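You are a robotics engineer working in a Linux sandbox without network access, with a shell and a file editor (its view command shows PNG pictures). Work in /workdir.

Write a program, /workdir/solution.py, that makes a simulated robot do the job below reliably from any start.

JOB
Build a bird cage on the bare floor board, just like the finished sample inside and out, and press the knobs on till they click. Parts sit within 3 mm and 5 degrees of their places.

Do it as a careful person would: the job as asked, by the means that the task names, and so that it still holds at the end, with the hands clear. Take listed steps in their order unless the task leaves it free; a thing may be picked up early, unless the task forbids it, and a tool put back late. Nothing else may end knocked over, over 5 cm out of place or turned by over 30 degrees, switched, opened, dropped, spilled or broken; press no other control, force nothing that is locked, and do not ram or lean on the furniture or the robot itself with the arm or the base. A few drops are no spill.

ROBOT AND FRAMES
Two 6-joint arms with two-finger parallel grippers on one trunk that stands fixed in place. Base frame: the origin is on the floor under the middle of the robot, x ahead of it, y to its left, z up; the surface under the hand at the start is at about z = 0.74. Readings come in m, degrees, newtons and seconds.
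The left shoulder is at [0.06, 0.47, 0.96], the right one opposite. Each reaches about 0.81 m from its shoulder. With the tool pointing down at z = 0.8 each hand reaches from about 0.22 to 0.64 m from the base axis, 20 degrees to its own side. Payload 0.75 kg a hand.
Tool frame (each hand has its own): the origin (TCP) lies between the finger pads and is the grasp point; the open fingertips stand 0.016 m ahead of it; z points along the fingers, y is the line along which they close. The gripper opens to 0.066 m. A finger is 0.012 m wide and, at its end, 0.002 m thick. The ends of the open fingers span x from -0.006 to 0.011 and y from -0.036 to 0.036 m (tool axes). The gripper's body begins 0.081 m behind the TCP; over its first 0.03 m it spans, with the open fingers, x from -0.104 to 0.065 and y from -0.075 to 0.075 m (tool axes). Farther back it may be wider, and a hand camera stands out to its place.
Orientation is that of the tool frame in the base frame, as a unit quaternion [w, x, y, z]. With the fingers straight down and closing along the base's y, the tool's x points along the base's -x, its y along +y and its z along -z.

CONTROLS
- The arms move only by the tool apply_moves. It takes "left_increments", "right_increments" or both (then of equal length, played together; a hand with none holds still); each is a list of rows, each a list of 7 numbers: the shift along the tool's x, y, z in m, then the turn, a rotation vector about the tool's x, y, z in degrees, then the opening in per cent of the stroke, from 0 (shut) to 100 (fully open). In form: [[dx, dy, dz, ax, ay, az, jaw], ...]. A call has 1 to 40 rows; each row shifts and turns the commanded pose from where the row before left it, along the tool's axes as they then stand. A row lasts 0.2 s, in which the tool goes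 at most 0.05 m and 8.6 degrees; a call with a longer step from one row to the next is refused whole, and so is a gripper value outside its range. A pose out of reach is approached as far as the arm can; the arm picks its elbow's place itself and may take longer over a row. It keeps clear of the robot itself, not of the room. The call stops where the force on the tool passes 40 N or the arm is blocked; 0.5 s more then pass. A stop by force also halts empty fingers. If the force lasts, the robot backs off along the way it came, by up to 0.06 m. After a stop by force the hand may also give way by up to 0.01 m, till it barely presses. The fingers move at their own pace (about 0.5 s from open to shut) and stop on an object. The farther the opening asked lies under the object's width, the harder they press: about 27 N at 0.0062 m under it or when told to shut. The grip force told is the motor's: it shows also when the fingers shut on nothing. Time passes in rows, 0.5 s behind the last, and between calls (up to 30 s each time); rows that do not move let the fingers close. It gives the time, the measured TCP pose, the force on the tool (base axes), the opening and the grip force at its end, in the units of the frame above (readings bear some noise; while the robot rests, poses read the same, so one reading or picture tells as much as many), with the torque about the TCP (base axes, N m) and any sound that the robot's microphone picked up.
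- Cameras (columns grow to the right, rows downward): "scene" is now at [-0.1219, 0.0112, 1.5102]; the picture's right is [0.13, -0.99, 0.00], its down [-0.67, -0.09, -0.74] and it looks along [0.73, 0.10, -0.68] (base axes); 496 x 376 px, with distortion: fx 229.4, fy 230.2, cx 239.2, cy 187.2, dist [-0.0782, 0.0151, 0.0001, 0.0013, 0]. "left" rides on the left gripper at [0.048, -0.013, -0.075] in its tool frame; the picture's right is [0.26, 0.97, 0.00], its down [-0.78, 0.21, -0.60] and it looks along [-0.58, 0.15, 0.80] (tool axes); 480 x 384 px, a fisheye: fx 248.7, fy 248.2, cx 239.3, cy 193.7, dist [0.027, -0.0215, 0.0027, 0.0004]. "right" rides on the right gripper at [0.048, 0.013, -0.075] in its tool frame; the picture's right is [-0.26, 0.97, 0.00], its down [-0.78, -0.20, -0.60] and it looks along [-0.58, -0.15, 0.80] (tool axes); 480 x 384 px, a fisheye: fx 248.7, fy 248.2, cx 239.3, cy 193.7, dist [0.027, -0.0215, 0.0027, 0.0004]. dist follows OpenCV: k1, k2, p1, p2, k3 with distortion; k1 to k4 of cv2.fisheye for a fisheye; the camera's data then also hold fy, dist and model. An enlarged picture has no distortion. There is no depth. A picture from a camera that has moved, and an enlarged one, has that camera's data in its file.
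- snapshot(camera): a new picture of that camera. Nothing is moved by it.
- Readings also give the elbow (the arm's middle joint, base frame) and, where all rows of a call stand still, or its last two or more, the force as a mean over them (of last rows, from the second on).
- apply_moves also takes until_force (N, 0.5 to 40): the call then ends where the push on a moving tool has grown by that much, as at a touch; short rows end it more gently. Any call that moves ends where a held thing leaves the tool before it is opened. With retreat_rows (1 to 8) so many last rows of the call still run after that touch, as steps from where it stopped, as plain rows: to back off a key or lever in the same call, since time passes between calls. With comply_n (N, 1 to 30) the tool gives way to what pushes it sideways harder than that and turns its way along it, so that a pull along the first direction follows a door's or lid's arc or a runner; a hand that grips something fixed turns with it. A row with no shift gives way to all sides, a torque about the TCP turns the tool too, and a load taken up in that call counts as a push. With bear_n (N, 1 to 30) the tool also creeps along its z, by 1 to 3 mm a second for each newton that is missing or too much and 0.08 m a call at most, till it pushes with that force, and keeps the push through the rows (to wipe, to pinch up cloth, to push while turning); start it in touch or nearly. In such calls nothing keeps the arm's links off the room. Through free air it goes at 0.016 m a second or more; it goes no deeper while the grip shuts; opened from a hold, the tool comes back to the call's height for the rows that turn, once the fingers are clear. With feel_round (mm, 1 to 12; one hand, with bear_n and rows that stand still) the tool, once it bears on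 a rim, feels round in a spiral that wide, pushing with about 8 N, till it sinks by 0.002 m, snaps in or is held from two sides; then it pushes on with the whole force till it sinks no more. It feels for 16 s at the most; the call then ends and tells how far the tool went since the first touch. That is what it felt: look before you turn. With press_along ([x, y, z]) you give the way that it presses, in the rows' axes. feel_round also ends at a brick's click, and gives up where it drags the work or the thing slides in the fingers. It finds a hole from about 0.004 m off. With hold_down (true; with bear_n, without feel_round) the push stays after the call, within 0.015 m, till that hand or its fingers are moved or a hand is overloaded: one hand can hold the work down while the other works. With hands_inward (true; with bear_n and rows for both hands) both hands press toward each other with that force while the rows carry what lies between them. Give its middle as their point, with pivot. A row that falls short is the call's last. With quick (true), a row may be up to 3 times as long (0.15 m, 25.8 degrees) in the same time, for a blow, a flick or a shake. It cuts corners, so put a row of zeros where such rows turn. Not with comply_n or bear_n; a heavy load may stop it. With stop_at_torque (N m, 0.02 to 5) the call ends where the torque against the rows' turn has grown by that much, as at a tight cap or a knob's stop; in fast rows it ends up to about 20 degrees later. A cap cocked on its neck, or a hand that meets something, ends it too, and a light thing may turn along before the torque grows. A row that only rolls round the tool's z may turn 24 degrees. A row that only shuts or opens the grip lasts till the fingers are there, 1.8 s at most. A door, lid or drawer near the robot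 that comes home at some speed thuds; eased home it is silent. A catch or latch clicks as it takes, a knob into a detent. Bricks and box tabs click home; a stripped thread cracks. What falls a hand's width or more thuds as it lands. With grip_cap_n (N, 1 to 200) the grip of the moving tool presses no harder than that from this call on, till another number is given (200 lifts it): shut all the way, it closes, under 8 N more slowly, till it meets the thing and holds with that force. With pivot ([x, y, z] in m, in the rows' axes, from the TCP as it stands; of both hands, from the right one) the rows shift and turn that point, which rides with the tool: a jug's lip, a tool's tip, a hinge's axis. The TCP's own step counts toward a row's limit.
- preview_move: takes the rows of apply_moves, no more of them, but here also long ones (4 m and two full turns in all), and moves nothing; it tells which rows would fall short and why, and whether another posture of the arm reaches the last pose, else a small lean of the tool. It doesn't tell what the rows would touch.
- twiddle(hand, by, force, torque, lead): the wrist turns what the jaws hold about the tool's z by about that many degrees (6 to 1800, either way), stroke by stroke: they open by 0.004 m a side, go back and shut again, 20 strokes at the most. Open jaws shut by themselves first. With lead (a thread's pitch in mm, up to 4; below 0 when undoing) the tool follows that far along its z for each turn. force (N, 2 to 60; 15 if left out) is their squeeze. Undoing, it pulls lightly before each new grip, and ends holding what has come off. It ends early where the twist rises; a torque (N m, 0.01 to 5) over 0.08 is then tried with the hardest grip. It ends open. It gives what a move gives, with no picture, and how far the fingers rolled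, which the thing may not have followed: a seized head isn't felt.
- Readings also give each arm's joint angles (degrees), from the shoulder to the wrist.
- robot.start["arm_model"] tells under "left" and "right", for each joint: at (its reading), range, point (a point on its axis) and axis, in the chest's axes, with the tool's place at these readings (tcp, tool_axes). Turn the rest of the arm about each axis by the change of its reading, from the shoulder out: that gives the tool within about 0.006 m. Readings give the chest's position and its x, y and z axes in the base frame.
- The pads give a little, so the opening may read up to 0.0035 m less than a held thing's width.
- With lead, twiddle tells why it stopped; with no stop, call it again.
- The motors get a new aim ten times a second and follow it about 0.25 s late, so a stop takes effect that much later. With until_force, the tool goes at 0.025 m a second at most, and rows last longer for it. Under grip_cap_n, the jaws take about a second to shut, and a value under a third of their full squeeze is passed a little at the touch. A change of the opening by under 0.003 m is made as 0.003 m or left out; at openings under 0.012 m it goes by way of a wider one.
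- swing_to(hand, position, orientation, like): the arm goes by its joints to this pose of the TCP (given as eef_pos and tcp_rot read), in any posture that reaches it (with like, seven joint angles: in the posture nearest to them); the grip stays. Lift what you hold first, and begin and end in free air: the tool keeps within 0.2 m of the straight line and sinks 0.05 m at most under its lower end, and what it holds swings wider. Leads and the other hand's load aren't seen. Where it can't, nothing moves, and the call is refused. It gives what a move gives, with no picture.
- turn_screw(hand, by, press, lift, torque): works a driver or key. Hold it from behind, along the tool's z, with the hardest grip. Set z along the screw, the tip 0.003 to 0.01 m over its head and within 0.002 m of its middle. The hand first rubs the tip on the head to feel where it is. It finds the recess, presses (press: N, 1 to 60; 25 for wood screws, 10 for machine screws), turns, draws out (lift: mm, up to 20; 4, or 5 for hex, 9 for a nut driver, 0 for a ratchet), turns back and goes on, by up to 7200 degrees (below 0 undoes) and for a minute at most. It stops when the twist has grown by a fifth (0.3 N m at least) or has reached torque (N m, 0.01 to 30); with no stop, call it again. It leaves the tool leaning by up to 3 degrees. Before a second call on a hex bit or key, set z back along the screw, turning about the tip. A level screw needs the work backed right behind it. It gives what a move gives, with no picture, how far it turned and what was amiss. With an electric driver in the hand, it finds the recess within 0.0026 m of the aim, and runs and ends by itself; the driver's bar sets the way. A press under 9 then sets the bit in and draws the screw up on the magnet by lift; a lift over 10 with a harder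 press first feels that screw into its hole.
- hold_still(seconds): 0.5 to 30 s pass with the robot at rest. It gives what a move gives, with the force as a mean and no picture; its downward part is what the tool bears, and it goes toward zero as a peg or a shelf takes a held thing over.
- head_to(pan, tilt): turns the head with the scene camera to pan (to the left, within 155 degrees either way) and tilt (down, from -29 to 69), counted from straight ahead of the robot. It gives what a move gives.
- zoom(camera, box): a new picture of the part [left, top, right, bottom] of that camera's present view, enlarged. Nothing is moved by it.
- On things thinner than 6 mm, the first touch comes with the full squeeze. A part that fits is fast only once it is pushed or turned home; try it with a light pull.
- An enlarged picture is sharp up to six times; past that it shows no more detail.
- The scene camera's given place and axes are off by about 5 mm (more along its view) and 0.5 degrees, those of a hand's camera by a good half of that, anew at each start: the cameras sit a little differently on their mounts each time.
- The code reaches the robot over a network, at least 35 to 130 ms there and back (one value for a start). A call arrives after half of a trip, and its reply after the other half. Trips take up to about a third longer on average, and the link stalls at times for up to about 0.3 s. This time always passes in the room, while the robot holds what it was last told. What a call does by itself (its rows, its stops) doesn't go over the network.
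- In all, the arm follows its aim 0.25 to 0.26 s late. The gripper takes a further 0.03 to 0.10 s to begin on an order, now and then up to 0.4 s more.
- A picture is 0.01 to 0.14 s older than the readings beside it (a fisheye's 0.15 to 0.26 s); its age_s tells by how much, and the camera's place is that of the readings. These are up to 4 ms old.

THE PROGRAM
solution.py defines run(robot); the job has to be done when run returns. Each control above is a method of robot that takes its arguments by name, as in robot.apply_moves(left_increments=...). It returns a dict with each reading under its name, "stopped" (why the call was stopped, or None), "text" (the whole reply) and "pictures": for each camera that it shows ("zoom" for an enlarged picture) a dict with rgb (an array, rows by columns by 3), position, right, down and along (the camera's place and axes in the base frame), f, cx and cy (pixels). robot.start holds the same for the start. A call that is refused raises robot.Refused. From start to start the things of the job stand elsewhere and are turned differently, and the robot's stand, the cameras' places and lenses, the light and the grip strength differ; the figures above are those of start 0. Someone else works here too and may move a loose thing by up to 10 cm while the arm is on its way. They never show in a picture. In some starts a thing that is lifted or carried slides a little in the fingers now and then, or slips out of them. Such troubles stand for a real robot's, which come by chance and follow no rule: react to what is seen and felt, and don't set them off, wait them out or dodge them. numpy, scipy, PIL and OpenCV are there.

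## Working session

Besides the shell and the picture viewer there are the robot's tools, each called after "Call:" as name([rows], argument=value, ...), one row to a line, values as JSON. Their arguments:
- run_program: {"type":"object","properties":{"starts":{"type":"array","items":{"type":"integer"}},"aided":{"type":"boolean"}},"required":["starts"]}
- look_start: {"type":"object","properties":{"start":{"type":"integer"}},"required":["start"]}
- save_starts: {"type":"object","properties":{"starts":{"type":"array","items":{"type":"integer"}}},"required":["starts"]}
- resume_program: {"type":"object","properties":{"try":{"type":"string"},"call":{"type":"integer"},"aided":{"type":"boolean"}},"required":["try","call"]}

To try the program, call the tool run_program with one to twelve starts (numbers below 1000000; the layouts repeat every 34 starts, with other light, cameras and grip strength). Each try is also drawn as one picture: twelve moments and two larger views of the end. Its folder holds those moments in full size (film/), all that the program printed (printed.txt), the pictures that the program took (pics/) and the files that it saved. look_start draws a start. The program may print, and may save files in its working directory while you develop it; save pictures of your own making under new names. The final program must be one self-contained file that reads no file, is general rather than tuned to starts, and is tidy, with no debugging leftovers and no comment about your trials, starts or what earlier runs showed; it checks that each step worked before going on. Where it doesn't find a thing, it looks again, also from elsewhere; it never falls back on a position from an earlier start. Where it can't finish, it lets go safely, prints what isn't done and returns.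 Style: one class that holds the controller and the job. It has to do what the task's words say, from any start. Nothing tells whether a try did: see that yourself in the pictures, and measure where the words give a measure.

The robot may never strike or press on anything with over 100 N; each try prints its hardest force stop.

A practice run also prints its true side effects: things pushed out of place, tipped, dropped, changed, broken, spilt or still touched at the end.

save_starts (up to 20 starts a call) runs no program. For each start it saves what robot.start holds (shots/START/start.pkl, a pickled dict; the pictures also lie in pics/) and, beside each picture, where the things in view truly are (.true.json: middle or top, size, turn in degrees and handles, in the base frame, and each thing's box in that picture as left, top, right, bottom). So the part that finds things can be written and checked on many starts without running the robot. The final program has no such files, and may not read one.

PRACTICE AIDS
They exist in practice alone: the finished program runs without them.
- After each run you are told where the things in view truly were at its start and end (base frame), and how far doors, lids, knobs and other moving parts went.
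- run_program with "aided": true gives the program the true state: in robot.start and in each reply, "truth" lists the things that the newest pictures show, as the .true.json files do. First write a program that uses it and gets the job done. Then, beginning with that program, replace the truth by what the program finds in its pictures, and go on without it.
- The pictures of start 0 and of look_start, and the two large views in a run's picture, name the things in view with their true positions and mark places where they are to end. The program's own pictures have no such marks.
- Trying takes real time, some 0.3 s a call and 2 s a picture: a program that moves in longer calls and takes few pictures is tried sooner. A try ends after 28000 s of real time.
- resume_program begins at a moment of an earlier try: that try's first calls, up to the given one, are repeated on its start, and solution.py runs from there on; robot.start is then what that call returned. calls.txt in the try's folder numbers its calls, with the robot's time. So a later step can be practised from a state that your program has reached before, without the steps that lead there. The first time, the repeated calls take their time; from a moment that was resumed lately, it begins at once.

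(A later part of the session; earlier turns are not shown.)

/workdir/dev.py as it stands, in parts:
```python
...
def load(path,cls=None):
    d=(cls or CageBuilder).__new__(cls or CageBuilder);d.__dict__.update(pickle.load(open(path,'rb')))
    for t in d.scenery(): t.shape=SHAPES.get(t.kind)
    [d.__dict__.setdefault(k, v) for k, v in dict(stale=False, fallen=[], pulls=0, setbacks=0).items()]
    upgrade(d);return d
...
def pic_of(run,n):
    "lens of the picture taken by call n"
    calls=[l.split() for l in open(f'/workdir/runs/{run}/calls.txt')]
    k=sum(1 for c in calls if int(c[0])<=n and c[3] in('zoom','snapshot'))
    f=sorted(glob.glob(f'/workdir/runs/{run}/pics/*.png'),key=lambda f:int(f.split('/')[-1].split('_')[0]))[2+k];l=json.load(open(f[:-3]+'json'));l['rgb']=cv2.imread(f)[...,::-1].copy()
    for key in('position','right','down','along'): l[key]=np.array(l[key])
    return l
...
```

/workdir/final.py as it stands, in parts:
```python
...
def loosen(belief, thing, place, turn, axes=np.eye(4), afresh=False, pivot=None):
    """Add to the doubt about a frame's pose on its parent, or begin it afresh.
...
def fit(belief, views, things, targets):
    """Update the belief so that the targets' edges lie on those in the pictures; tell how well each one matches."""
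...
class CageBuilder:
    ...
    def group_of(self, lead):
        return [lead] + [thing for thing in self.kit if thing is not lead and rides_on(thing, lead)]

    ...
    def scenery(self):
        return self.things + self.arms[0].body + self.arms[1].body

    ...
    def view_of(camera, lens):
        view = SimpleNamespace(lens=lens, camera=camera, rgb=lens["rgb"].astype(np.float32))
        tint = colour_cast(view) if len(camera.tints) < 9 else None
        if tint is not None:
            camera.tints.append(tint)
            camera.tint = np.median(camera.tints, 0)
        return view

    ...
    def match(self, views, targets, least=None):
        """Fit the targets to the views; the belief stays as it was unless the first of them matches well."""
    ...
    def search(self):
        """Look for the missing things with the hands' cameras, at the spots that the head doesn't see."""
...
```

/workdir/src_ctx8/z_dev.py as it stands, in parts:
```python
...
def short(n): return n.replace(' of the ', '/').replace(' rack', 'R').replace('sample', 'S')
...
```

```bash
cd /workdir && sed -n 150,300p src/c_vision.py
```

```text
    along = np.arange(gap / 2, span.sum(), gap)
    edge = np.searchsorted(total, along)
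    part = (total[edge] - along) / span[edge]
    return apply(T, a[edge] + (b - a)[edge] * part[:, None]), unit(b - a)[edge] @ T[:3, :3].T


def in_picture(view, points, margin=4):
    eye = world(view.camera)
    uv = pixels(view, points)
    inside = np.all((uv > margin) & (uv < np.array(view.rgb.shape[1::-1]) - 1 - margin), 1)
    return inside & (unit(points - eye[:3, 3]) @ eye[:3, 2] > 0.5)


def edge_marks(view, things, targets, most=600):
    """The targets' edge points that ought to show in the picture, with the stuff on either side of each."""
    eye = world(view.camera)[:3, 3]
    found = []
    for number, thing in enumerate(targets):
        points, ways = outline(view, thing, 3.0)
        keep = np.flatnonzero(in_picture(view, points)) if len(points) else np.zeros(0, int)
        keep = keep[::1 + len(keep) // most]
        found.append((points[keep], ways[keep], np.full(len(keep), number)))
    points, ways, target = map(np.concatenate, zip(*found))
    if not len(points):
        return None
    depth, across, uv = length(points - eye), unit(np.cross(points - eye, ways)), pixels(view, points)
    tangent = unit(pixels(view, points + 1e-5 * ways) - uv)
    normal = tangent[:, ::-1] * (1, -1)
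    gain = np.sum((pixels(view, points + 1e-5 * across) - uv) * normal, 1) / 1e-5
    step = across / np.where(np.abs(gain) < 1, 1, gain)[:, None]
    beside = np.concatenate([points - 1.5 * step, points + 1.5 * step, points - 1e-5 * across, points + 1e-5 * across])
    hits = cast(things, eye, unit(beside - eye))
    left, right, inner, outer = [SimpleNamespace(**{key: value[k * len(points):(k + 1) * len(points)]
                                                    for key, value in vars(hits).items()}) for k in range(4)]
    seen = (np.abs(inner.depth - depth) < 0.0015) | (np.abs(outer.depth - depth) < 0.0015)
    seen &= np.minimum(inner.depth, outer.depth) > depth - 0.0015
    same, contrast = left.stuff == right.stuff, np.log(right.tone / left.tone)
    seen &= ~same | (np.sum(left.normal * right.normal, 1) < 0.8) | (np.abs(contrast) > 0.2) \
        | (np.abs(left.depth - right.depth) > 0.02)
    seen &= np.minimum(left.stuff, right.stuff) < DARK
    for side in (left, right):
        seen &= (side.stuff != ROUGH) | (side.depth > depth + 0.01)
    if not seen.any():
        return None
    sides = np.stack([left.stuff, right.stuff])[:, seen] % ROUGH
    sides[(sides == TEAL) & (sides[::-1] == BROWN)] = ANY  # the glossy cup mirrors the board
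    return SimpleNamespace(view=view, points=points[seen], push=(across * gain[:, None])[seen], uv=uv[seen],
                           tangent=tangent[seen], normal=normal[seen], target=target[seen], contrast=contrast[seen],
                           sides=sides)


def find_edges(marks, reach):
    """Score each pixel within reach across each mark as the edge that the mark stands for."""
    view, rows = marks.view, np.arange(len(marks.uv))
    offsets = np.arange(-reach - 3, reach + 4)
    line = marks.uv[:, None] + offsets[:, None] * marks.normal[:, None]
    profile = sum(cv2.remap(view.rgb, (line + k * marks.tangent[:, None]).astype(np.float32), None, cv2.INTER_LINEAR,
                            borderMode=cv2.BORDER_REPLICATE) for k in (-1.3, 0, 1.3)) / 3
    change = (profile[:, 2:] - profile[:, :-2]) / (profile[:, 2:] + profile[:, :-2] + 50).mean(2, keepdims=True)
    light = change.mean(2)
    strength = np.sqrt(light ** 2 + 3 * change.var(2))
    before, peak, after = strength[:, 1:-3], strength[:, 2:-2], strength[:, 3:-1]
    score = np.clip((peak - 0.012) / (peak + 0.03), 0, 1) * (peak >= before) * (peak > after)
    like, same = likeness(profile, view.camera.tint), (marks.sides[0] == marks.sides[1])[:, None]
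    for own, rival, window in ((*marks.sides, slice(1, -5)), (*marks.sides[::-1], slice(5, -1))):
        unlike = 1 - np.where(rival == DARK, 0.5, 0.8)[:, None] * like[rows, :, rival] * ~same
        score *= np.where((own == ANY)[:, None], unlike, like[rows, :, own])[:, window]
    wrong_way = (light[:, 2:-2] * marks.contrast[:, None] < 0) & (np.abs(marks.contrast[:, None]) > 0.25)
    marks.score = score * np.where(same, np.where(wrong_way, 0.15, 0.6), 1.0)
    marks.place = offsets[3:-3] + 0.5 * (after - before) / np.maximum(2 * peak - after - before, 1e-6) * (score > 0)


def sensitivity(belief, marks, targets):
    """Pixels that each mark moves across its edge for each of the belief's entries."""
    rates = np.hstack([marks.push, np.cross(marks.points, marks.push)])
    out, camera = np.zeros((len(rates), len(belief.cov))), leverage(belief, marks.view.camera)
    for number, thing in enumerate(targets):
        out[marks.target == number] = rates[marks.target == number] @ (leverage(belief, thing) - camera)
    return out


def best_guess(J, score, chance):
    """The step, within the deviations, that lays most marks on edges: a narrowing random search."""
    reach = score.shape[1] // 2
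    pick = chance.permutation(len(J))[:350]
    J, score = J[pick], score[pick]
    size, axes = np.linalg.svd(J / np.sqrt(len(J)), full_matrices=False)[1:]
    axes, size = axes[size > 0.5][:9].T, size[size > 0.5][:9]
    if not len(size):
        return np.zeros(J.shape[1])
    moves, rows = (J @ axes).astype(np.float32), np.arange(len(J)) * (2 * reach + 3)
    tries, blur = 1.3 * chance.standard_normal((2500, len(size))), max(size.max() / 4, 1.0)
    tries[0] = 0
    while True:
        width = int(2 * blur)
        kernel = -0.5 * (np.arange(-width, width + 1)[None] / blur) ** 2
        field = np.exp(ndimage.grey_dilation(np.log(score + 1e-4), structure=kernel, mode="constant", cval=-9))
        field = np.pad(field, ((0, 0), (1, 1))).ravel()
        at = np.clip(np.rint(tries.astype(np.float32) @ moves.T).astype(int) + reach + 1, 0, 2 * reach + 2)
        best = tries[np.argsort(0.002 * np.sum(tries ** 2, 1) - field[rows + at].mean(1))[:25]]
        if blur <= 0.8:
            return axes @ best[0]
        jitter = chance.standard_normal((1000, len(size))) * np.minimum(blur / size, 0.7)
        tries = np.vstack([best, np.tile(best, (40, 1)) + jitter * chance.uniform(0.2, 1, (1000, 1))])
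        blur = max(blur * 0.65, 0.8)


def shares(marks, targets):
    """Weights that keep one target in one picture from counting for more than some dozens of marks."""
    group = np.concatenate([k * len(targets) + m.target for k, m in enumerate(marks)])
    return np.minimum(1, 40 / np.bincount(group)[group])


def fit(belief, views, things, targets):
    """Update the belief so that the targets' edges lie on those in the pictures; tell how well each one matches."""
    values, axes = np.linalg.eigh(belief.cov)
    root = (axes * np.sqrt(np.abs(values)))[:, values > 1e-13]
    starts = remember(belief)[0]
    past, information = np.zeros(root.shape[1]), np.eye(root.shape[1])
    for stage, blurs in (("search", (1.5, 1.0)), ("wide", (2.5, 1.8, 1.2, 1.0)), ("close", (1.0, 0.8, 0.7, 0.7))):
        marks = [m for m in (edge_marks(view, things, targets) for view in views) if m]
        if not marks:
            break
        J = np.vstack([sensitivity(belief, m, targets) for m in marks]) @ root
        reach = {"wide": 7, "close": 4}.get(stage) or int(np.clip(3 * np.percentile(length(J), 85), 5, 90))
        for m in marks:
            find_edges(m, reach)
        score, place = np.vstack([m.score for m in marks]), np.vstack([m.place for m in marks])
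        step = best_guess(J, score, np.random.default_rng(0)) if stage == "search" else np.zeros(len(past))
        share, rows = shares(marks, targets), np.arange(len(J))
        for blur in blurs:
            nearness = score * np.exp(-0.5 * ((place - (J @ step)[:, None]) / blur) ** 2)
            chosen = nearness.argmax(1)
            weight = nearness[rows, chosen] * share / blur ** 2
            information = J.T @ (J * weight[:, None]) + np.eye(len(past))
            step = np.linalg.solve(information, J.T @ (weight * place[rows, chosen]) - past)
        past = past + step
        for (thing, start), twist in zip(starts, (root @ past).reshape(-1, 6)):
            thing.local = start @ pose(twist[:3], rot(twist[3:]))
    belief.cov = root @ np.linalg.solve(information, root.T)
    hits, target = np.zeros(0), np.zeros(0, int)
    if marks:
        hits = np.any((score > 0.1) & (np.abs(place - (J @ step)[:, None]) < 1.2), 1)
        target = np.concatenate([m.target for m in marks])
    return SimpleNamespace(match={t.name: hits[target == k].sum() / (np.sum(target == k) + 3) for k, t in enumerate(targets)},
                           count={t.name: np.sum(target == k) for k, t in enumerate(targets)},
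                           overall=hits.sum() / (len(hits) + 10), strain=float(length(past)))


def fair_match(thing):
    """The share of a thing's edges that has to be found; the glossy cup and a knob in the fingers show few."""
```

```bash
cd /workdir && cat > t_au.py <<'E'
from dev import *
import re
out={}
for run in sys.argv[1:]:
    calls=[l.split() for l in open(f'runs/{run}/calls.txt')]
    for f in sorted(glob.glob(f'runs/{run}/ck*.pkl'),key=lambda f:int(re.search(r'ck(\d+)',f).group(1)))[:45]:
        n=int(re.search(r'ck(\d+)',f).group(1));d=load(f)
        cage=d.group_of(d.board)
        if len(cage)<2 or d.stale or d.board not in d.things or n>=len(calls) or calls[n][3]!='zoom': continue
        v=d.view_of(d.head,pic_of(run,n+1))
        loosen(d.belief,d.board,(1,1,0),(0,0,.5))
        r=fit(d.belief,[v],d.scenery(),cage)
        low=[(short(t.name),round(float(r.match[t.name]),2),int(r.count[t.name])) for t in cage if r.count[t.name]>15 and r.match[t.name]<.5 and t.kind!='cup']
        for t in cage:
            if r.count[t.name]>15: out.setdefault(t.kind,[]).append(r.match[t.name])
        if low or r.overall<.6: print(run,n,round(r.overall,2),low)
for k,v in out.items(): print(k,len(v),np.percentile(v,(0,2,10,50)))
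E
python3 t_au.py 028_start132 028_start133 028_start134 028_start138 028_start145 028_start148 028_start149 028_start152 028_start153 | cut -c1-200 | tail -50;  python3 t_au.py 028_start131 028_start146 | cut -c1-200 | awk 'NR<9 || /146/' | head -24
```

```text
028_start134 738 0.82 [('short wall 2/wallR', 0.32, 68)]
028_start134 756 0.82 [('short wall 2/wallR', 0.31, 68)]
028_start134 784 0.84 [('short wall 2/wallR', 0.36, 50)]
028_start138 643 0.86 [('post 5/postR', 0.45, 108)]
028_start138 841 0.8 [('post 5/postR', 0.39, 81), ('long wall 4/wallR', 0.48, 106)]
028_start138 872 0.84 [('post 5/postR', 0.38, 82)]
028_start138 885 0.81 [('post 5/postR', 0.41, 82)]
028_start138 919 0.82 [('post 5/postR', 0.33, 70)]
028_start138 936 0.81 [('post 5/postR', 0.33, 70)]
028_start138 966 0.82 [('post 5/postR', 0.33, 48)]
028_start138 980 0.82 [('post 5/postR', 0.38, 69)]
028_start138 1005 0.82 [('post 5/postR', 0.4, 69)]
028_start145 626 0.8 [('post 2/postR', 0.42, 87), ('post 5/postR', 0.4, 50)]
028_start145 657 0.73 [('board', 0.34, 29), ('post 2/postR', 0.4, 89), ('post 4/postR', 0.45, 17), ('post 5/postR', 0.48, 61)]
028_start145 671 0.81 [('post 2/postR', 0.37, 75)]
028_start145 698 0.78 [('post 2/postR', 0.47, 87), ('short wall 1/wallR', 0.45, 57)]
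028_start145 712 0.81 [('post 2/postR', 0.44, 86)]
028_start145 739 0.79 [('post 2/postR', 0.36, 56), ('post 5/postR', 0.38, 50)]
028_start145 753 0.81 [('post 2/postR', 0.4, 75), ('post 5/postR', 0.48, 63)]
028_start145 760 0.81 [('post 2/postR', 0.41, 75)]
028_start145 793 0.82 [('post 2/postR', 0.36, 75), ('post 5/postR', 0.46, 51)]
028_start148 658 0.79 [('post 3/postR', 0.44, 96)]
028_start148 706 0.81 [('post 3/postR', 0.48, 84)]
028_start148 739 0.81 [('post 3/postR', 0.45, 84)]
028_start149 642 0.79 [('post 2/postR', 0.44, 90), ('post 5/postR', 0.18, 36)]
028_start149 689 0.81 [('post 2/postR', 0.38, 78), ('post 5/postR', 0.35, 57)]
028_start149 720 0.8 [('post 2/postR', 0.43, 89), ('post 5/postR', 0.25, 45)]
028_start149 735 0.81 [('post 2/postR', 0.46, 89), ('post 5/postR', 0.31, 46)]
028_start149 764 0.75 [('post 5/postR', 0.22, 47)]
028_start149 778 0.8 [('post 5/postR', 0.13, 27)]
028_start149 811 0.78 [('post 2/postR', 0.4, 77), ('post 5/postR', 0.32, 47)]
028_start152 772 0.84 [('post 2/postR', 0.48, 83)]
028_start152 825 0.94 [('door wall 3/wallR', 0.48, 18)]
028_start153 603 0.78 [('post 5/postR', 0.48, 83), ('short wall 2/wallR', 0.38, 66), ('door wall 3/wallR', 0.5, 142)]
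028_start153 635 0.78 [('post 5/postR', 0.45, 70), ('short wall 2/wallR', 0.23, 66)]
028_start153 652 0.78 [('post 5/postR', 0.41, 72), ('short wall 2/wallR', 0.32, 66)]
028_start153 679 0.77 [('board', 0.3, 17), ('post 5/postR', 0.41, 68), ('short wall 2/wallR', 0.29, 28)]
028_start153 694 0.8 [('post 5/postR', 0.41, 71)]
028_start153 741 0.81 [('post 5/postR', 0.41, 71), ('short wall 2/wallR', 0.36, 66)]
028_start153 757 0.8 [('post 5/postR', 0.36, 71), ('short wall 2/wallR', 0.37, 67)]
028_start153 787 0.8 [('post 5/postR', 0.36, 71), ('short wall 2/wallR', 0.33, 66)]
board 175 [0.3  0.56 0.81 0.91]
cup 156 [0.19 0.22 0.3  0.37]
post 536 [0.13 0.36 0.52 0.84]
perch 137 [0.47 0.6  0.7  0.81]
short wall 164 [0.23 0.32 0.47 0.78]
door wall 110 [0.48 0.5  0.54 0.75]
long wall 96 [0.48 0.52 0.6  0.89]
roof 79 [0.79 0.83 0.86 0.91]
knob 137 [0.71 0.78 0.86 0.9 ]
028_start131 332 0.16 [('board', 0.44, 160), ('perch 1/postR', 0.03, 102), ('post 2/postR', 0.23, 244), ('post 3/postR', 0.28, 244), ('post 4/postR', 0.02, 243), ('post 5/postR', 0.02, 227)]
028_start131 396 0.25 [('post 2/postR', 0.23, 247), ('post 3/postR', 0.37, 246), ('post 4/postR', 0.07, 189), ('post 5/postR', 0.03, 226), ('short wall 1/wallR', 0.01, 143)]
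028_start131 416 0.27 [('post 2/postR', 0.27, 241), ('post 3/postR', 0.38, 245), ('post 4/postR', 0.03, 201), ('post 5/postR', 0.08, 134), ('short wall 1/wallR', 0.01, 183)]
028_start131 435 0.26 [('post 2/postR', 0.25, 242), ('post 3/postR', 0.44, 243), ('post 4/postR', 0.03, 202), ('post 5/postR', 0.04, 174), ('short wall 1/wallR', 0.01, 183)]
028_start131 453 0.35 [('post 2/postR', 0.25, 221), ('post 4/postR', 0.15, 30), ('post 5/postR', 0.04, 226), ('short wall 1/wallR', 0.0, 24)]
028_start131 471 0.26 [('post 2/postR', 0.26, 241), ('post 3/postR', 0.34, 232), ('post 4/postR', 0.04, 198), ('post 5/postR', 0.12, 74), ('short wall 1/wallR', 0.01, 182)]
028_start131 489 0.34 [('post 2/postR', 0.24, 227), ('post 5/postR', 0.04, 226), ('short wall 1/wallR', 0.0, 25)]
028_start131 507 0.26 [('post 2/postR', 0.27, 241), ('post 3/postR', 0.27, 244), ('post 4/postR', 0.1, 199), ('post 5/postR', 0.08, 105), ('short wall 1/wallR', 0.03, 181)]
028_start131 1492 0.48 [('perch 1/postR', 0.26, 84), ('post 5/postR', 0.11, 82), ('short wall 1/wallR', 0.04, 156), ('short wall 2/wallR', 0.23, 146), ('door wall 3/wallR', 0.2, 193)]
028_start146 484 0.67 [('post 3/postR', 0.3, 185)]
028_start146 502 0.65 [('post 3/postR', 0.26, 194)]
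028_start146 520 0.65 [('post 3/postR', 0.32, 189)]
028_start146 538 0.66 [('post 4/postR', 0.24, 158)]
028_start146 557 0.75 [('post 3/postR', 0.35, 181)]
028_start146 576 0.63 [('post 4/postR', 0.21, 161)]
028_start146 829 0.57 [('post 3/postR', 0.37, 245), ('post 4/postR', 0.35, 252)]
028_start146 884 0.82 [('post 4/postR', 0.25, 154)]
028_start146 1398 0.81 [('post 4/postR', 0.34, 167), ('post 5/postR', 0.47, 63)]
028_start146 1450 0.8 [('post 4/postR', 0.11, 122)]
028_start146 1498 0.78 [('post 4/postR', 0.18, 160)]
028_start146 1567 0.78 [('post 4/postR', 0.21, 165)]
028_start146 1608 0.78 [('post 4/postR', 0.16, 156)]
028_start146 1668 0.7 [('post 4/postR', 0.22, 162), ('short wall 1/wallR', 0.34, 309)]
028_start146 1692 0.68 [('post 4/postR', 0.2, 164), ('short wall 1/wallR', 0.31, 305), ('door wall 3/wallR', 0.43, 76)]
```

```bash
cd /workdir && for r in runs/026_* runs/028_* runs/024_*; do grep -h 'n=67 worth' $r/printed.txt | awk -v r=$(basename $r) '{for(i=1;i<=NF;i++) if($i=="worth") printf "%s ", int($(i+1))} END{print r}' ; done | cut -c1-170 | grep -v '^02'
```

```text
60 52 38 026_start102
68 62 56 57 57 53 57 54 59 59 51 45 026_start104
58 57 62 58 52 49 026_start105
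77 50 81 45 026_start106
44 026_start107
45 34 31 59 026_start109
39 43 43 026_start111
66 58 026_start127
0 0 0 0 0 13 0 0 0 9 0 0 1 9 0 0 0 9 0 0 1 4 0 0 0 5 0 0 0 4 0 0 0 6 0 0 0 1 0 0 3 5 0 0 3 24 0 3 10 35 0 3 8 43 0 13 18 0 15 48 0 27 47 0 25 56 0 23 56 0 20 57 0 25 62 0
65 65 028_start133
59 52 028_start134
44 028_start138
43 39 028_start145
90 90 86 55 79 68 80 59 89 82 83 89 96 91 0 0 0 0 0 1 0 0 32 0 51 0 59 0 57 0 57 0 15 0 16 0 14 7 0 0 028_start146
60 49 38 36 028_start149
62 64 43 56 50 48 028_start153
59 65 024_start54
63 39 32 37 27 024_start57
46 46 024_start58
57 024_start60
90 75 88 68 55 62 54 54 55 46 56 024_start66
77 024_start70
```

```bash
cd /workdir; ls; wc -l src/*.py; cat mk.sh final.sh
```

```text
__pycache__
an.py
ba.py
ba_sets.pkl
col.pkl
dev.py
dev_old.py
e1.py
e2.py
e3.py
e4.py
e5.py
e6.py
e7.py
e8.py
e9.py
ed.py
edges.json
final.py
final.sh
lay.py
m.png
mk.sh
mont.py
mounts.pkl
pics
plot.py
reach.py
runs
sh2.sh
shape.json
shots
show.sh
sim_out.txt
sim_time.txt
solution.py
src
src_ctx3
src_ctx5
src_ctx6
src_ctx7
src_ctx8
src_old
start0
t1.py
t10.py
t11.py
t12.py
t13.py
t14.py
t2.py
t3.py
t4.py
t5.py
t6.py
t7.py
t8.py
t9.py
t_a.py
t_au.py
t_cons.py
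t_cup.py
t_dr.py
t_e.py
t_feas.py
t_fing.py
t_k.py
t_lag.py
t_lag2.py
t_lag3.py
t_lag4.py
t_lag5.py
t_mem.py
t_r.py
t_s.py
t_sim.py
t_w.py
t_w2.py
t_when.py
t_x.py
tab.py
tab.txt
tour.pkl
tr.sh
v
   113 src/a_geom.py
   264 src/b_shapes.py
   363 src/c_vision.py
   109 src/d_arm.py
   105 src/d_grips.py
   316 src/e_move.py
   305 src/f_look.py
   319 src/g_plan.py
   499 src/h_job.py
   102 src/kin.py
    10 src/run1.py
     8 src/run2.py
    19 src/run_dev.py
   110 src/z_dev.py
  2642 total
#!/bin/bash
# mk.sh [checkpoint] [steps] : dev build
cd /workdir; cat src/[a-h]_*.py src/z_dev.py > solution.py
python3 - "$@" <<'P' >> solution.py
import sys,base64,zlib
a=sys.argv[1:]+['','','']
print('CK=%r'%(base64.b64encode(zlib.compress(open(a[0],'rb').read())).decode() if a[0] not in('','-') else None))
print('STEPS=%s'%(a[1] or 999))
print('DROPS=%r'%a[2].split(','))
P
cat src/run_dev.py >> solution.py; python3 -m py_compile solution.py
#!/bin/bash
# final.sh [out] : tidy build (drops the diagnostic lines)
cd /workdir; out=${1:-solution.py}
python3 - "$out" <<'P'
import glob,re,sys
s=''.join(open(f).read() for f in sorted(glob.glob('src/[a-h]_*.py')))
s=''.join(l for l in s.splitlines(True) if not l.lstrip().startswith('print("   ') and not l.rstrip().endswith('#DEV'))
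s=s.rstrip()+'\n\n\ndef run(robot):\n    CageBuilder(robot).build()\n'
s=re.sub(r'\n{4,}','\n\n\n',s)
open(sys.argv[1],'w').write(s)
P
python3 -m py_compile $out && wc $out
```

```bash
cd /workdir; cat src/h_job.py
```

```text
    # ------------------------------------------------------------ taking and putting down

    def confirm(self, thing):
        """Look at a thing that should be about where it is believed to be, and at what it stands with."""
        for arm in self.arms:
            if arm.held is thing:
                return self.sight(arm, [samples(thing)], 1)
        lead = thing.parent or thing
        group = [thing] + [other for other in self.group_of(lead) if other is not thing and other in self.things]
        rolls = lead.kind == "knob" and lies(lead)
        loosen(self.belief, lead, (1.5, 1.5, 0), (0, 0, 5 if rolls else 0.5))
        views = self.views_of(samples(thing), [thing], 0.03)
        if rolls:
            good = self.best_of([thing], spun(thing, world(thing), 45), views, (4, 4, 0), (0, 0, 15), 0.45)
        else:
            good = self.match(views, group).good
        if not good and thing in self.loose_and_small():
            self.forget(thing)
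            self.find(thing, views[::-1])
            good = thing in self.things
        elif not good and thing is lead and thing.kind in RESTS:
            self.forget(thing)
        elif not good and (thing is lead or self.match(views, group[1:], 0.6).good):
            self.lose(thing)
        if not good:
            raise RuntimeError(f"the {thing.name} isn't where it was")
        return None

    def approach(self, plan):
        """Bring the open fingers to just before their grip."""
        if not self.other(plan.arm).held:
            self.park(self.other(plan.arm))
        plan.arm.opening = plan.how.opening
        self.set_jaws(plan.arm, plan.how.opening, plan.how.squeeze)
        self.travel(plan.arm, plan.take)

    def reach(self, plan):
        """Bring the fingers round a thing, after a last look at it."""
        arm, part = plan.arm, plan.part
        self.approach(plan)
        self.confirm(part)
        moved = difference(world(part) @ plan.grip, plan.start @ plan.grip)
        if length(moved[:3]) > 0.012 or length(moved[3:]) > 20 * DEG:
            raise RuntimeError(f"the {part.name} has moved")
        grip = world(part) @ plan.grip
        self.slide(arm, grip @ shift(z=-0.6 * BACK_OFF), grip)
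        if not self.settle(arm, grip, [PINCH], 0.0012) and length(difference(world(arm.tool), grip)[:3]) > 0.004:
            raise RuntimeError(f"the fingers don't get round the {part.name}")

    def settle(self, arm, tool, points, tolerance, tries=3):
        """Correct the arm until points of the tool's frame are where they would be with the tool at this pose."""
        for attempt in range(tries + 1):
            if np.abs((apply(world(arm.tool), points) - apply(tool, points)) * (1, 1, 0.5)).max() < tolerance:
                return True
            if attempt < tries:
                self.slide(arm, tool, pace=0.1)
        return False

    def take(self, plan):
        """Grip a part and lift it, or take it over from the other hand, unless it is held already."""
        arm, giver, part, how = plan.arm, self.other(plan.arm), plan.part, plan.how
        if arm.held is part:
            return
        self.reach(plan)
        if how.by_tips:
            self.slide(arm, shift(z=-0.006) @ world(arm.tool), pace=0.1, touching=True)  # down onto what it lies on
        self.set_jaws(arm, 0)
        if not -0.008 < arm.width - how.width < 0.007 or arm.width < 0.001:
            raise RuntimeError(f"the fingers missed the {part.name}")
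        attach(part, arm.tool)
        arm.held, arm.grip_width = part, arm.width
        # The pads square the part up and centre it between them.
        off = difference(pose(-PINCH) @ part.local @ plan.grip @ pose(PINCH), np.eye(4)) * (1, 0, 1, 0, 1, 0)
        part.local = pose(PINCH + off[:3], rot(off[3:])) @ pose(-PINCH) @ inv(plan.grip)
        self.slacken(arm, 3, afresh=True)
        if giver.held is part:
            giver.held = None
            self.let_go(giver, giver.opening)
        else:
            self.slide(arm, shift(z=how.lift) @ world(arm.tool), pace=0.25, touching=True)
            self.withdraw(arm)

    def hand_over(self, plan):
        self.setbacks += 1  # a detour, which must not go on for ever
        self.take(plan)
        self.travel(plan.arm, plan.hover)
        self.take(plan.onward)
        self.park(plan.arm)

    def slacken(self, arm, scale, afresh=False):
        """Allow for the held part to have slid and turned between the pads."""
        T = world(arm.tool)
        loosen(self.belief, arm.held, scale * np.array((0.5, 0.15, 0.5)), scale * np.array((0.25, 0.8, 0.25)), T, afresh,
               apply(T, PINCH))

    def sight(self, arm, patches, slack):
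        """See the held part anew together with the cage, round each patch of points."""
        part, cage = arm.held, self.group_of(self.board)
        views = [view for points in patches for view in self.views_of(points, [part, *cage])]
        memory, best, score = remember(self.belief), None, 0
        for turn, scale in ((0, slack), (0, 5), (0, 12), (20, 10), (-20, 10), (40, 10), (-40, 10)):
            part.local = pose(PINCH) @ about(1, turn) @ pose(-PINCH) @ part.local
            self.slacken(arm, scale)
            if scale > slack:
                self.match(views, [part])
            result = self.match(views, [part, *cage])
            if result.good and result.match[part.name] > score + 0.04 + abs(turn) / 300:
                best, score = remember(self.belief), result.match[part.name]
            recall(self.belief, memory)
            if score > 1.5 * fair_match(part):
                break
        if not best:
            raise RuntimeError(f"the {part.name} isn't seen in the fingers")
        recall(self.belief, best)

    @staticmethod
    def tool_for(arm, T):
        """The tool's pose that brings the held part to this one."""
        return T @ inv(arm.held.local)

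    def let_go(self, arm, width):
        """Open the fingers a little and back off along them."""
        if arm.held:
            attach(arm.held, None)
            arm.held = None
        arm.opening = width
        self.set_jaws(arm, width)
        self.slide(arm, world(arm.tool) @ shift(z=-BACK_OFF), touching=True)

    def put_down(self, plan):
        goal = plan.goal @ plan.grip
        self.travel(plan.arm, plan.hover)
        self.slide(plan.arm, shift(z=0.008) @ goal, shift(z=0.0005) @ goal, pace=0.25, touching=True)
        self.let_go(plan.arm, plan.how.opening)

    def lay_aside(self, plan):
        part = plan.part
        self.take(plan)
        self.put_down(plan)
        T = world(part)
        yaw = heading(T[:, 2] if part.kind == "knob" else T[:, 0])
        put(part, flat(*centre(part)[:2], 0, yaw) @ RESTS[part.kind])
        loosen(self.belief, part, (3, 3, 0), (0, 0, 4), afresh=True)
        self.confirm(part)

    # ------------------------------------------------------------ dragging

    def pull(self, plan):
        """Drag the board or a rack along the plan's path."""
        arm, thing = plan.arm, plan.part
        self.reach(plan)
        hooked = plan.how.opening < plan.how.width
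        self.set_jaws(arm, plan.how.width + 0.008 if hooked else 0)
        grip = inv(world(thing)) @ world(arm.tool)
        tools = shift(z=-0.009 * hooked) @ plan.path @ grip  # a hook has to bear down, or it rides out of the recess
        end = tools[-1]
        self.slide(arm, shift(z=-0.009 * hooked) @ world(arm.tool), *tools, pace=0.4, touching=True)
        beyond = nudged(end, difference(end, world(arm.tool)) * (1, 1, 0, 0, 0, 1))  # the soft arm trails under the load
        if self.line(arm, beyond) is not None:
            self.slide(arm, beyond, pace=0.3, touching=True)
        self.slide(arm, world(arm.tool), touching=True)
        T, pivot = world(arm.tool) @ inv(grip), world(arm.tool)[:3, 3]
        put(thing, flat(*T[:2, 3], 0, heading(T[:, 0])) @ RESTS[thing.kind])
        self.let_go(arm, plan.how.opening)
        slips = pose(pivot) @ about(2, np.arange(-40, 41, 10)) @ pose(-pivot) @ world(thing)
        if not self.best_of(self.group_of(thing), slips, self.views_of(samples(thing), [thing], 0.04), (5, 5, 0), (0, 0, 4)):
            self.forget(thing)

    def drag(self, thing, how, goal):
        """Lay a thing that is in the way aside, or else pull the board or a rack toward a goal."""
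        sweep = self.sweep(thing, goal, how)
        plan = cheapest(self.plan_aside(part, swept(thing, sweep.path)) for part in sweep.in_way)
        if np.isfinite(plan.cost):
            return self.lay_aside(plan)
        # What stays in the way gets shoved along, so it must not come near the table's edge.
        safe = np.cumprod(self.on_table(sweep.path, samples(thing, np.eye(4))) > 0.08) if sweep.in_way else 1
        plan = self.plan_pull(thing, how, sweep.path[:None if np.all(safe) else max(safe.sum(), 2)])
        self.pulls += 1
        if not np.isfinite(plan.cost):
            raise RuntimeError(f"the {thing.name} can't be dragged within reach")
        self.pull(plan)
        for part in sweep.in_way:
            self.forget(part)
        return None

    def move_board(self):
        """Bring the board nearer to its site; if that takes many pulls, settle for a site with less turning."""
        if self.pulls in (5, 8, 11):
            self.site = self.building_site()
        nearer = pose(self.site[:3, 3], world(self.board)) if self.setbacks % 3 == 2 else self.pinch_site()
        if nearer is None:
            self.drag(self.board, HANDLING["board"], self.site)
        else:
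            self.drag(self.board, HANDLING["hooked board"], nearer)

    # ------------------------------------------------------------ fitting the parts

    def watch(self, arm, points, depth):
        """Bring the other hand's camera to where it sees the points from the side, clear of the arm's way."""
        way = [swept(part, [shift(z=-depth - HOVER) @ world(part) @ shift(z=z) for z in (0, -BACK_OFF)])
               for part in arm.body[-3:]]

        def aslant(ways, _):
            return 2 * np.abs(ways[:, 0]) + 4 * np.abs(ways[:, 2] + 0.55)

        self.go_to_see(self.other(arm), points, preference=aslant, but=[arm.held, self.board],
                       keep_off=[np.concatenate(boxes) for boxes in zip(*way)])

    def beside_pegs(self, arm, plan):
        """Joint angles that hold a wall a little to one side of its place over the posts, clear of their pegs."""
        tools = [pose(0.022 * side * plan.goal[:3, 1]) @ self.links_at(arm, plan.hover)[6] for side in (1, -1)]
        joints = self.joints_for(arm, np.array(tools))[:, int(plan.hover[4] < 0)]
        return joints[np.nan_to_num(awkwardness(joints), nan=np.inf).argmin()]

    def home_of(self, part, seated):
        """A part's pose when it is seated so on the board; the roof and the knobs go where their pegs stand."""
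        T = world(self.board) @ seated
        if part.kind in ("roof", "knob"):
            pegs = np.array([apply(world(post), UP * PEG_TOP * MM)[:2] for post in self.placed("post")])
            T[:2, 3] = pegs.mean(0) if part.kind == "roof" else pegs[length(pegs - T[:2, 3]).argmin()]
        return T

    def fit_part(self, plan):
        """Take a part and put it in its place on the board."""
        arm, part, how = plan.arm, plan.part, plan.how
        seated = inv(world(self.board)) @ plan.goal
        self.take(plan)
        self.travel(arm, self.beside_pegs(arm, plan) if "wall" in part.kind else plan.hover)
        mouth = apply(shift(z=how.depth) @ world(self.board) @ seated, feet_of(part))
        self.watch(arm, mouth, how.depth - how.drop)
        loosen(self.belief, self.board, (0.7, 0.7, 0), (0, 0, 0.3))
        self.sight(arm, [np.vstack([mouth, samples(part)])], 1)
        slid = difference(inv(part.local), plan.grip)
        if length(slid[:3]) > 0.008 or length(slid[3:]) > 10 * DEG:
            raise RuntimeError(f"the {part.name} has slid in the fingers")
        if "wall" in part.kind:
            self.thread_wall(arm, seated)
        else:
            self.plug(arm, seated, how.depth, mouth)
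        self.slide(arm, self.tool_for(arm, shift(z=how.drop) @ self.home_of(part, seated)), pace=0.2, touching=True)
        self.let_go(arm, how.width + 0.01)
        self.seat(part, self.board, self.home_of(part, seated))
        plan.place.part, self.setbacks = part, 0
        self.confirm(part)

    def plug(self, arm, seated, depth, mouth):
        """Start the held part in its socket or on its pegs: try a short way, and look whether it has gone in."""
        part, feet = arm.held, feet_of(arm.held)

        def tool_at(height, aside=(0, 0)):
            return self.tool_for(arm, shift(*np.multiply(aside, MM), depth + height * MM) @ self.home_of(part, seated))

        def look(slack):
            self.sight(arm, [np.vstack([mouth, samples(part)])] + [mouth] * (part.kind in ("post", "perch")), slack)
            return apply(world(part), feet)[:, 2].max() - mouth[0, 2]

        for miss in ((0, 0), (0, 0), (1, 1), (-1, -1), (1, -1), (-1, 1), (0, 0)):
            self.slide(arm, tool_at(4, miss), pace=0.2)
            look(0.3)
            self.settle(arm, tool_at(3, miss), apply(part.local, feet), 0.0008)
            self.slide(arm, tool_at(-7, miss), pace=0.12, touching=True)
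            loosen(self.belief, self.board, (0.3, 0.3, 0), (0, 0, 0.1))
            height = look(2)
            off = inv(world(self.board) @ seated) @ world(part) #DEV
            print("   plug off", round(height / MM, 1), off[:3, 3] / MM, rotvec(off) / DEG, "tool", difference(world(arm.tool), tool_at(-7))[:3] / MM)
            if height < -0.0035:
                return
            self.slide(arm, shift(z=0.012) @ world(arm.tool), pace=0.2, touching=True)
        raise RuntimeError(f"the {part.name} doesn't go in")

    def thread_wall(self, arm, seated):
        """Bring the held wall into the grooves of its two posts, one corner after the other, and stand it level."""
        wall = arm.held
        half = wall.shape.halves[0, 0]
        feet = np.array([(-half, 0, 0), (half, 0, 0)])
        posts = [min(self.placed("post"), key=lambda post: length(post.local[:3, 3] - foot)) for foot in apply(seated, feet)]
        sides = [np.rint(post.local[:3, :3].T @ inward) for post, inward in zip(posts, (seated[:3, 0], -seated[:3, 0]))]

        def grooves():
            """The ends of the grooves' floors at the posts' tops, in the frame of the wall's place."""
            return np.array([apply(inv(seated) @ post.local, (GROOVE_FLOOR * side + UP * POST_HEIGHT) * MM)
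                             for post, side in zip(posts, sides)])

        def tool_at(heights, along=0.0, across=(0, 0)):
            """In mm: the corners' heights over the posts, the shift along the wall, and each corner's shift across."""
            ends = mouths + MM * np.c_[(0, 0), across, heights]
            way = unit(ends[1] - ends[0])
            side = unit(np.cross(UP, way))
            axes = np.array([way, side, np.cross(way, side)]).T
            return self.tool_for(arm, world(self.board) @ seated @ pose(ends.mean(0) + along * MM * way, axes))

        def look(slack, sway):
            """How far each corner stands clear of its groove's floor, aside from its middle, and above it (mm)."""
            for post in posts:
                loosen(self.belief, post, (0.1, 0.1, 0), (sway, sway, 0.3), world(post))
            self.sight(arm, [end + CUBE * 0.008 for end in apply(world(self.board) @ seated, grooves())], slack)
            offs = (apply(inv(world(self.board) @ seated) @ world(wall), feet) - grooves()) * [(1, 1, 1), (-1, 1, 1)] / MM
            print("   corners", offs.ravel(), "posts", (grooves() - mouths)[:, :2].ravel() / MM)
            return offs

        mouths, entered = grooves(), 0
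        self.slide(arm, tool_at((HOVER / MM, HOVER / MM)), pace=0.15)
        for miss in (0, 0, 0, 0, 0.6, -0.6, 0, 1.2, -1.2, 0.6, -0.6, 0, 0):
            heights, along, across = (((3, 11), 1.3, (miss, 0)), ((-5, 3), -0.9, (0, miss)))[entered]
            self.slide(arm, tool_at(heights, along, across), pace=0.1, touching=bool(entered))
            look(0.3, 0.3)
            mouths[entered:] = grooves()[entered:]
            self.settle(arm, tool_at(heights, along, across), apply(wall.local, feet[[entered]]), 0.0006, 4)
            self.slide(arm, tool_at(np.subtract(heights, 8), along, across), pace=0.08, touching=True)
            entered = int(np.sum(np.cumprod(look(1.5, 0.6)[:, 2] < -2)))
            if entered == 2:
                self.slide(arm, tool_at((-18, -18)), pace=0.1, touching=True)
                offs = look(1.5, 0.6)
                # A corner that has missed its groove runs down the post's face and pushes the posts apart.
                if offs[:, 0].sum() < 3.2 and np.abs(offs[:, 1]).max() < 2.2 and offs[:, 2].max() < -10:
                    return
                self.slide(arm, tool_at((6, 6)), pace=0.15, touching=True)
                entered = 0
        raise RuntimeError(f"the {wall.name} doesn't go into its grooves")

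    def placed(self, kind):
        return [place.part for place in self.places if place.kind == kind and place.part]

    def press(self, place):
        """Push on a knob with the fingertips, harder each time, until it is heard to click."""
        knob, how, clicks = place.part, HANDLING["pressed knob"], self.clicks
        place.tries += 1
        plan = self.plan(knob, how, self.offers(knob, how), world(knob)[None], how.lift)
        if not np.isfinite(plan.cost):
            raise RuntimeError(f"no hand gets at the {knob.name} to press it")
        arm = plan.arm
        self.approach(plan)
        self.confirm(knob)
        top = world(knob) @ plan.grip
        self.slide(arm, shift(z=0.004) @ top)
        self.settle(arm, shift(z=0.003) @ top, [PINCH], 0.0008)
        self.slide(arm, shift(z=-0.001) @ top, pace=0.08, touching=True)
        for force in (22, 29, 36):
            if self.clicks > clicks or self.slide(arm, shift(z=-0.003) @ top, pace=0.02, force=-force * UP, touching=True):
                break
            print("   press", force, difference(world(arm.tool), top)[:3] / MM, self.last[arm.name + "_force"])
        place.fast = self.clicks > clicks
        self.slide(arm, shift(z=0.006) @ top, pace=0.05, touching=True)
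        self.let_go(arm, how.opening)

    def lean_of(self, place):
        """The upright pose of the post in this place, and how far its peg is seen to stand off from there."""
        post = place.part
        upright = min(self.goals(place, world(self.board)), key=lambda T: length(difference(T, world(post))[3:]))
        around = apply(upright, (CUBE * (20, 20, 50) + UP * (POST_HEIGHT - 20)) * MM)
        views = self.views_of(around, self.group_of(self.board))
        if not self.best_of([post], [upright], views, 0.3, (0.6, 0.6, 2), 0.74):
            leans = [upright @ about(2, way) @ shift(x=0.01) @ about(1, angle) @ shift(x=-0.01) @ about(2, -way)
                     for angle in (0, 3, 6, 9, 13) for way in np.linspace(0, 360, 2 * angle + 1, endpoint=False)]
            if not self.best_of([post], leans, views, 0.5, (1.2, 1.2, 2)):
                self.seat(post, self.board, upright)
        return upright, apply(inv(upright) @ world(post), UP * PEG_TOP * MM)[:2]

    def leaning_post(self):
        """A plan to take a post that has jammed askew by its peg and stand it up; None if all stand upright."""
        for arm in self.arms:
            self.park(arm)
        self.confirm(self.board)
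        leans = [(place, *self.lean_of(place)) for place in self.places if place.kind == "post"]
        print("   leans", np.array([lean[2] for lean in leans]).ravel() / MM)
        for place, upright, off in sorted(leans, key=lambda lean: (lean[0].tries, -length(lean[2]))):
            if length(off) > 0.0025 and place.tries < 4:
                how = handling("post", 8, 20, [(0, 0, PEG_TOP - 8)], heading(off) + np.array((-120, -90, -60, 60, 90, 120)),
                               range(0, 76, 15), leaning(20, 80), lift=5)
                plan = self.plan(place.part, how, self.offers(place.part, how), upright[None], how.lift)
                if np.isfinite(plan.cost):
                    place.tries += 1
                    loosen(self.belief, place.part, 0.3, (0.7, 0.7, 1), upright)
                    return plan
        return None

    def straighten(self, plan):
        arm, post = plan.arm, plan.part
        self.reach(plan)
        self.set_jaws(arm, 0)
        self.slide(arm, plan.goal @ inv(world(post)) @ world(arm.tool), pace=0.12, touching=True)
        self.seat(post, self.board, plan.goal)
        self.let_go(arm, plan.how.opening)

    # ------------------------------------------------------------ the job

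    def next_step(self):
        """Do the next thing that is to be done."""
        held = [arm.held for arm in self.arms if arm.held]
        if self.board not in self.things:
            raise RuntimeError("the board isn't found")
        for arm in self.arms:
            if len(arm.visited) < 4:
                return self.calibrate(arm)
        if self.site is None:
            self.search()
            self.site = self.building_site()
            for rack in self.racks:
                rack.home = world(rack).copy()
        if not any(place.part for place in self.places) and not held:
            if self.displacement(world(self.board), self.site) > 0.3 + 0.06 * self.pulls:
                return self.move_board()
            plan = self.plan_clearing()
            if plan:
                return self.lay_aside(plan)
        for rack in self.racks:
            emptied = all(part.parent is self.board for part in self.parts if part.rack is rack)
            if emptied and rack.kind in HANDLING and self.displacement(world(rack), rack.home) > 1.2 and not held:
                return self.drag(rack, HANDLING[rack.kind], rack.home)
        for place in self.places:
            if place.part and not place.fast and place.tries < 3 and not held:
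                return self.press(place)
        places = next(filter(None, ([place for place in self.places if place.kind in stage and not place.part]
                                    for stage in STAGES)))
        if "wall" in places[0].kind or places[0].kind == "roof":
            plan = self.leaning_post()
            if plan:
                return self.straighten(plan)
        parts = held or [part for part in self.parts if part in self.things and part.parent is not self.board
                         and any(place.kind == part.kind for place in places)]
        if not parts:
            self.gather()
            self.search()
            raise RuntimeError(f"no {places[0].kind} was at hand")
        plan = self.first_of([part for part in parts if part.parent is None] or parts, places)
        if plan.cost > 3 and plan.part.kind in RESTS:
            aside = self.plan_aside(plan.part)
            if aside.cost < plan.cost + 1:
                with self.supposing([(plan.part, aside.goal)]):
                    later = cheapest(self.plans_for(plan.part, places)).cost
                if later + 2 < plan.cost:
                    return self.lay_aside(aside)
        if plan.cost > 6:
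            passing = self.plan_handover(plan.part, [place for place in places if place.kind == plan.part.kind])
            rack = plan.part.parent
            if min(plan.cost, passing.cost) > 8 and rack and rack.kind in HANDLING:
                nearer = self.rack_site(plan.part)
                if nearer is not None:
                    return self.drag(rack, HANDLING[rack.kind], nearer)
            if passing.cost + 3 < plan.cost:
                return self.hand_over(passing)
        if not np.isfinite(plan.cost):
            if plan.part.parent is None:
                self.lose(plan.part)
            raise RuntimeError(f"the {plan.part.name} can't be brought to its place")
        return self.fit_part(plan)

    def withdraw(self, arm):
        """Lift what a hand holds out of where it sticks, or else open the fingers and back them off."""
        if arm.held:
            rises = np.array([shift(z=z) for z in np.arange(0, 0.2, 0.01)])
            clear = self.room(arm.held, rises @ world(arm.held), self.obstacles(arm, other_arm=False)) > 0.001
            if not clear[0]:
                self.slide(arm, shift(z=0.01) @ rises[clear.argmax()] @ world(arm.tool), pace=0.2, touching=True)
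        elif self.gaps(arm, arm.joints[None], self.obstacles(arm))[0] < 0.008 or arm.jaw == 0:
            self.let_go(arm, arm.opening)

    def attempt(self, step, *arguments):
        """Run a step, and tell whether it worked."""
        try:
            step(*arguments)
        except (RuntimeError, ValueError, self.robot.Refused) as trouble:
            print(trouble)
            return False
        return True

    def recover(self):
        """Get the hands clear after a step has failed."""
        self.setbacks += 1
        for arm in self.arms:
            self.attempt(self.withdraw, arm)
            if not arm.held:
                self.attempt(self.park, arm)

    def retire(self, arm):
        """Lay down what a hand still holds, and take the arm away."""
        if arm.held:
            plan = self.plan_aside(arm.held, anyhow=True)
            if not np.isfinite(plan.cost):
                raise RuntimeError(f"there is no spot to lay the {arm.held.name} down")
            self.put_down(plan)
        self.park(arm)

    def build(self):
        self.look_round()
        for _ in range(90):
            if self.setbacks > 10 or all(place.part and (place.fast or place.tries >= 3) for place in self.places):
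                break
            if not (self.attempt(self.review) and self.attempt(self.next_step)):
                self.recover()
        for arm in self.arms:
            if not self.attempt(self.retire, arm):
                self.attempt(self.withdraw, arm)
                self.attempt(self.retire, arm)
        undone = [f"a {place.kind} isn't in its place" if not place.part else f"the {place.part.name} hasn't clicked"
                  for place in self.places if not (place.part and place.fast)]
        print("Not done: " + "; ".join(undone) if undone else "The cage is built.")
```

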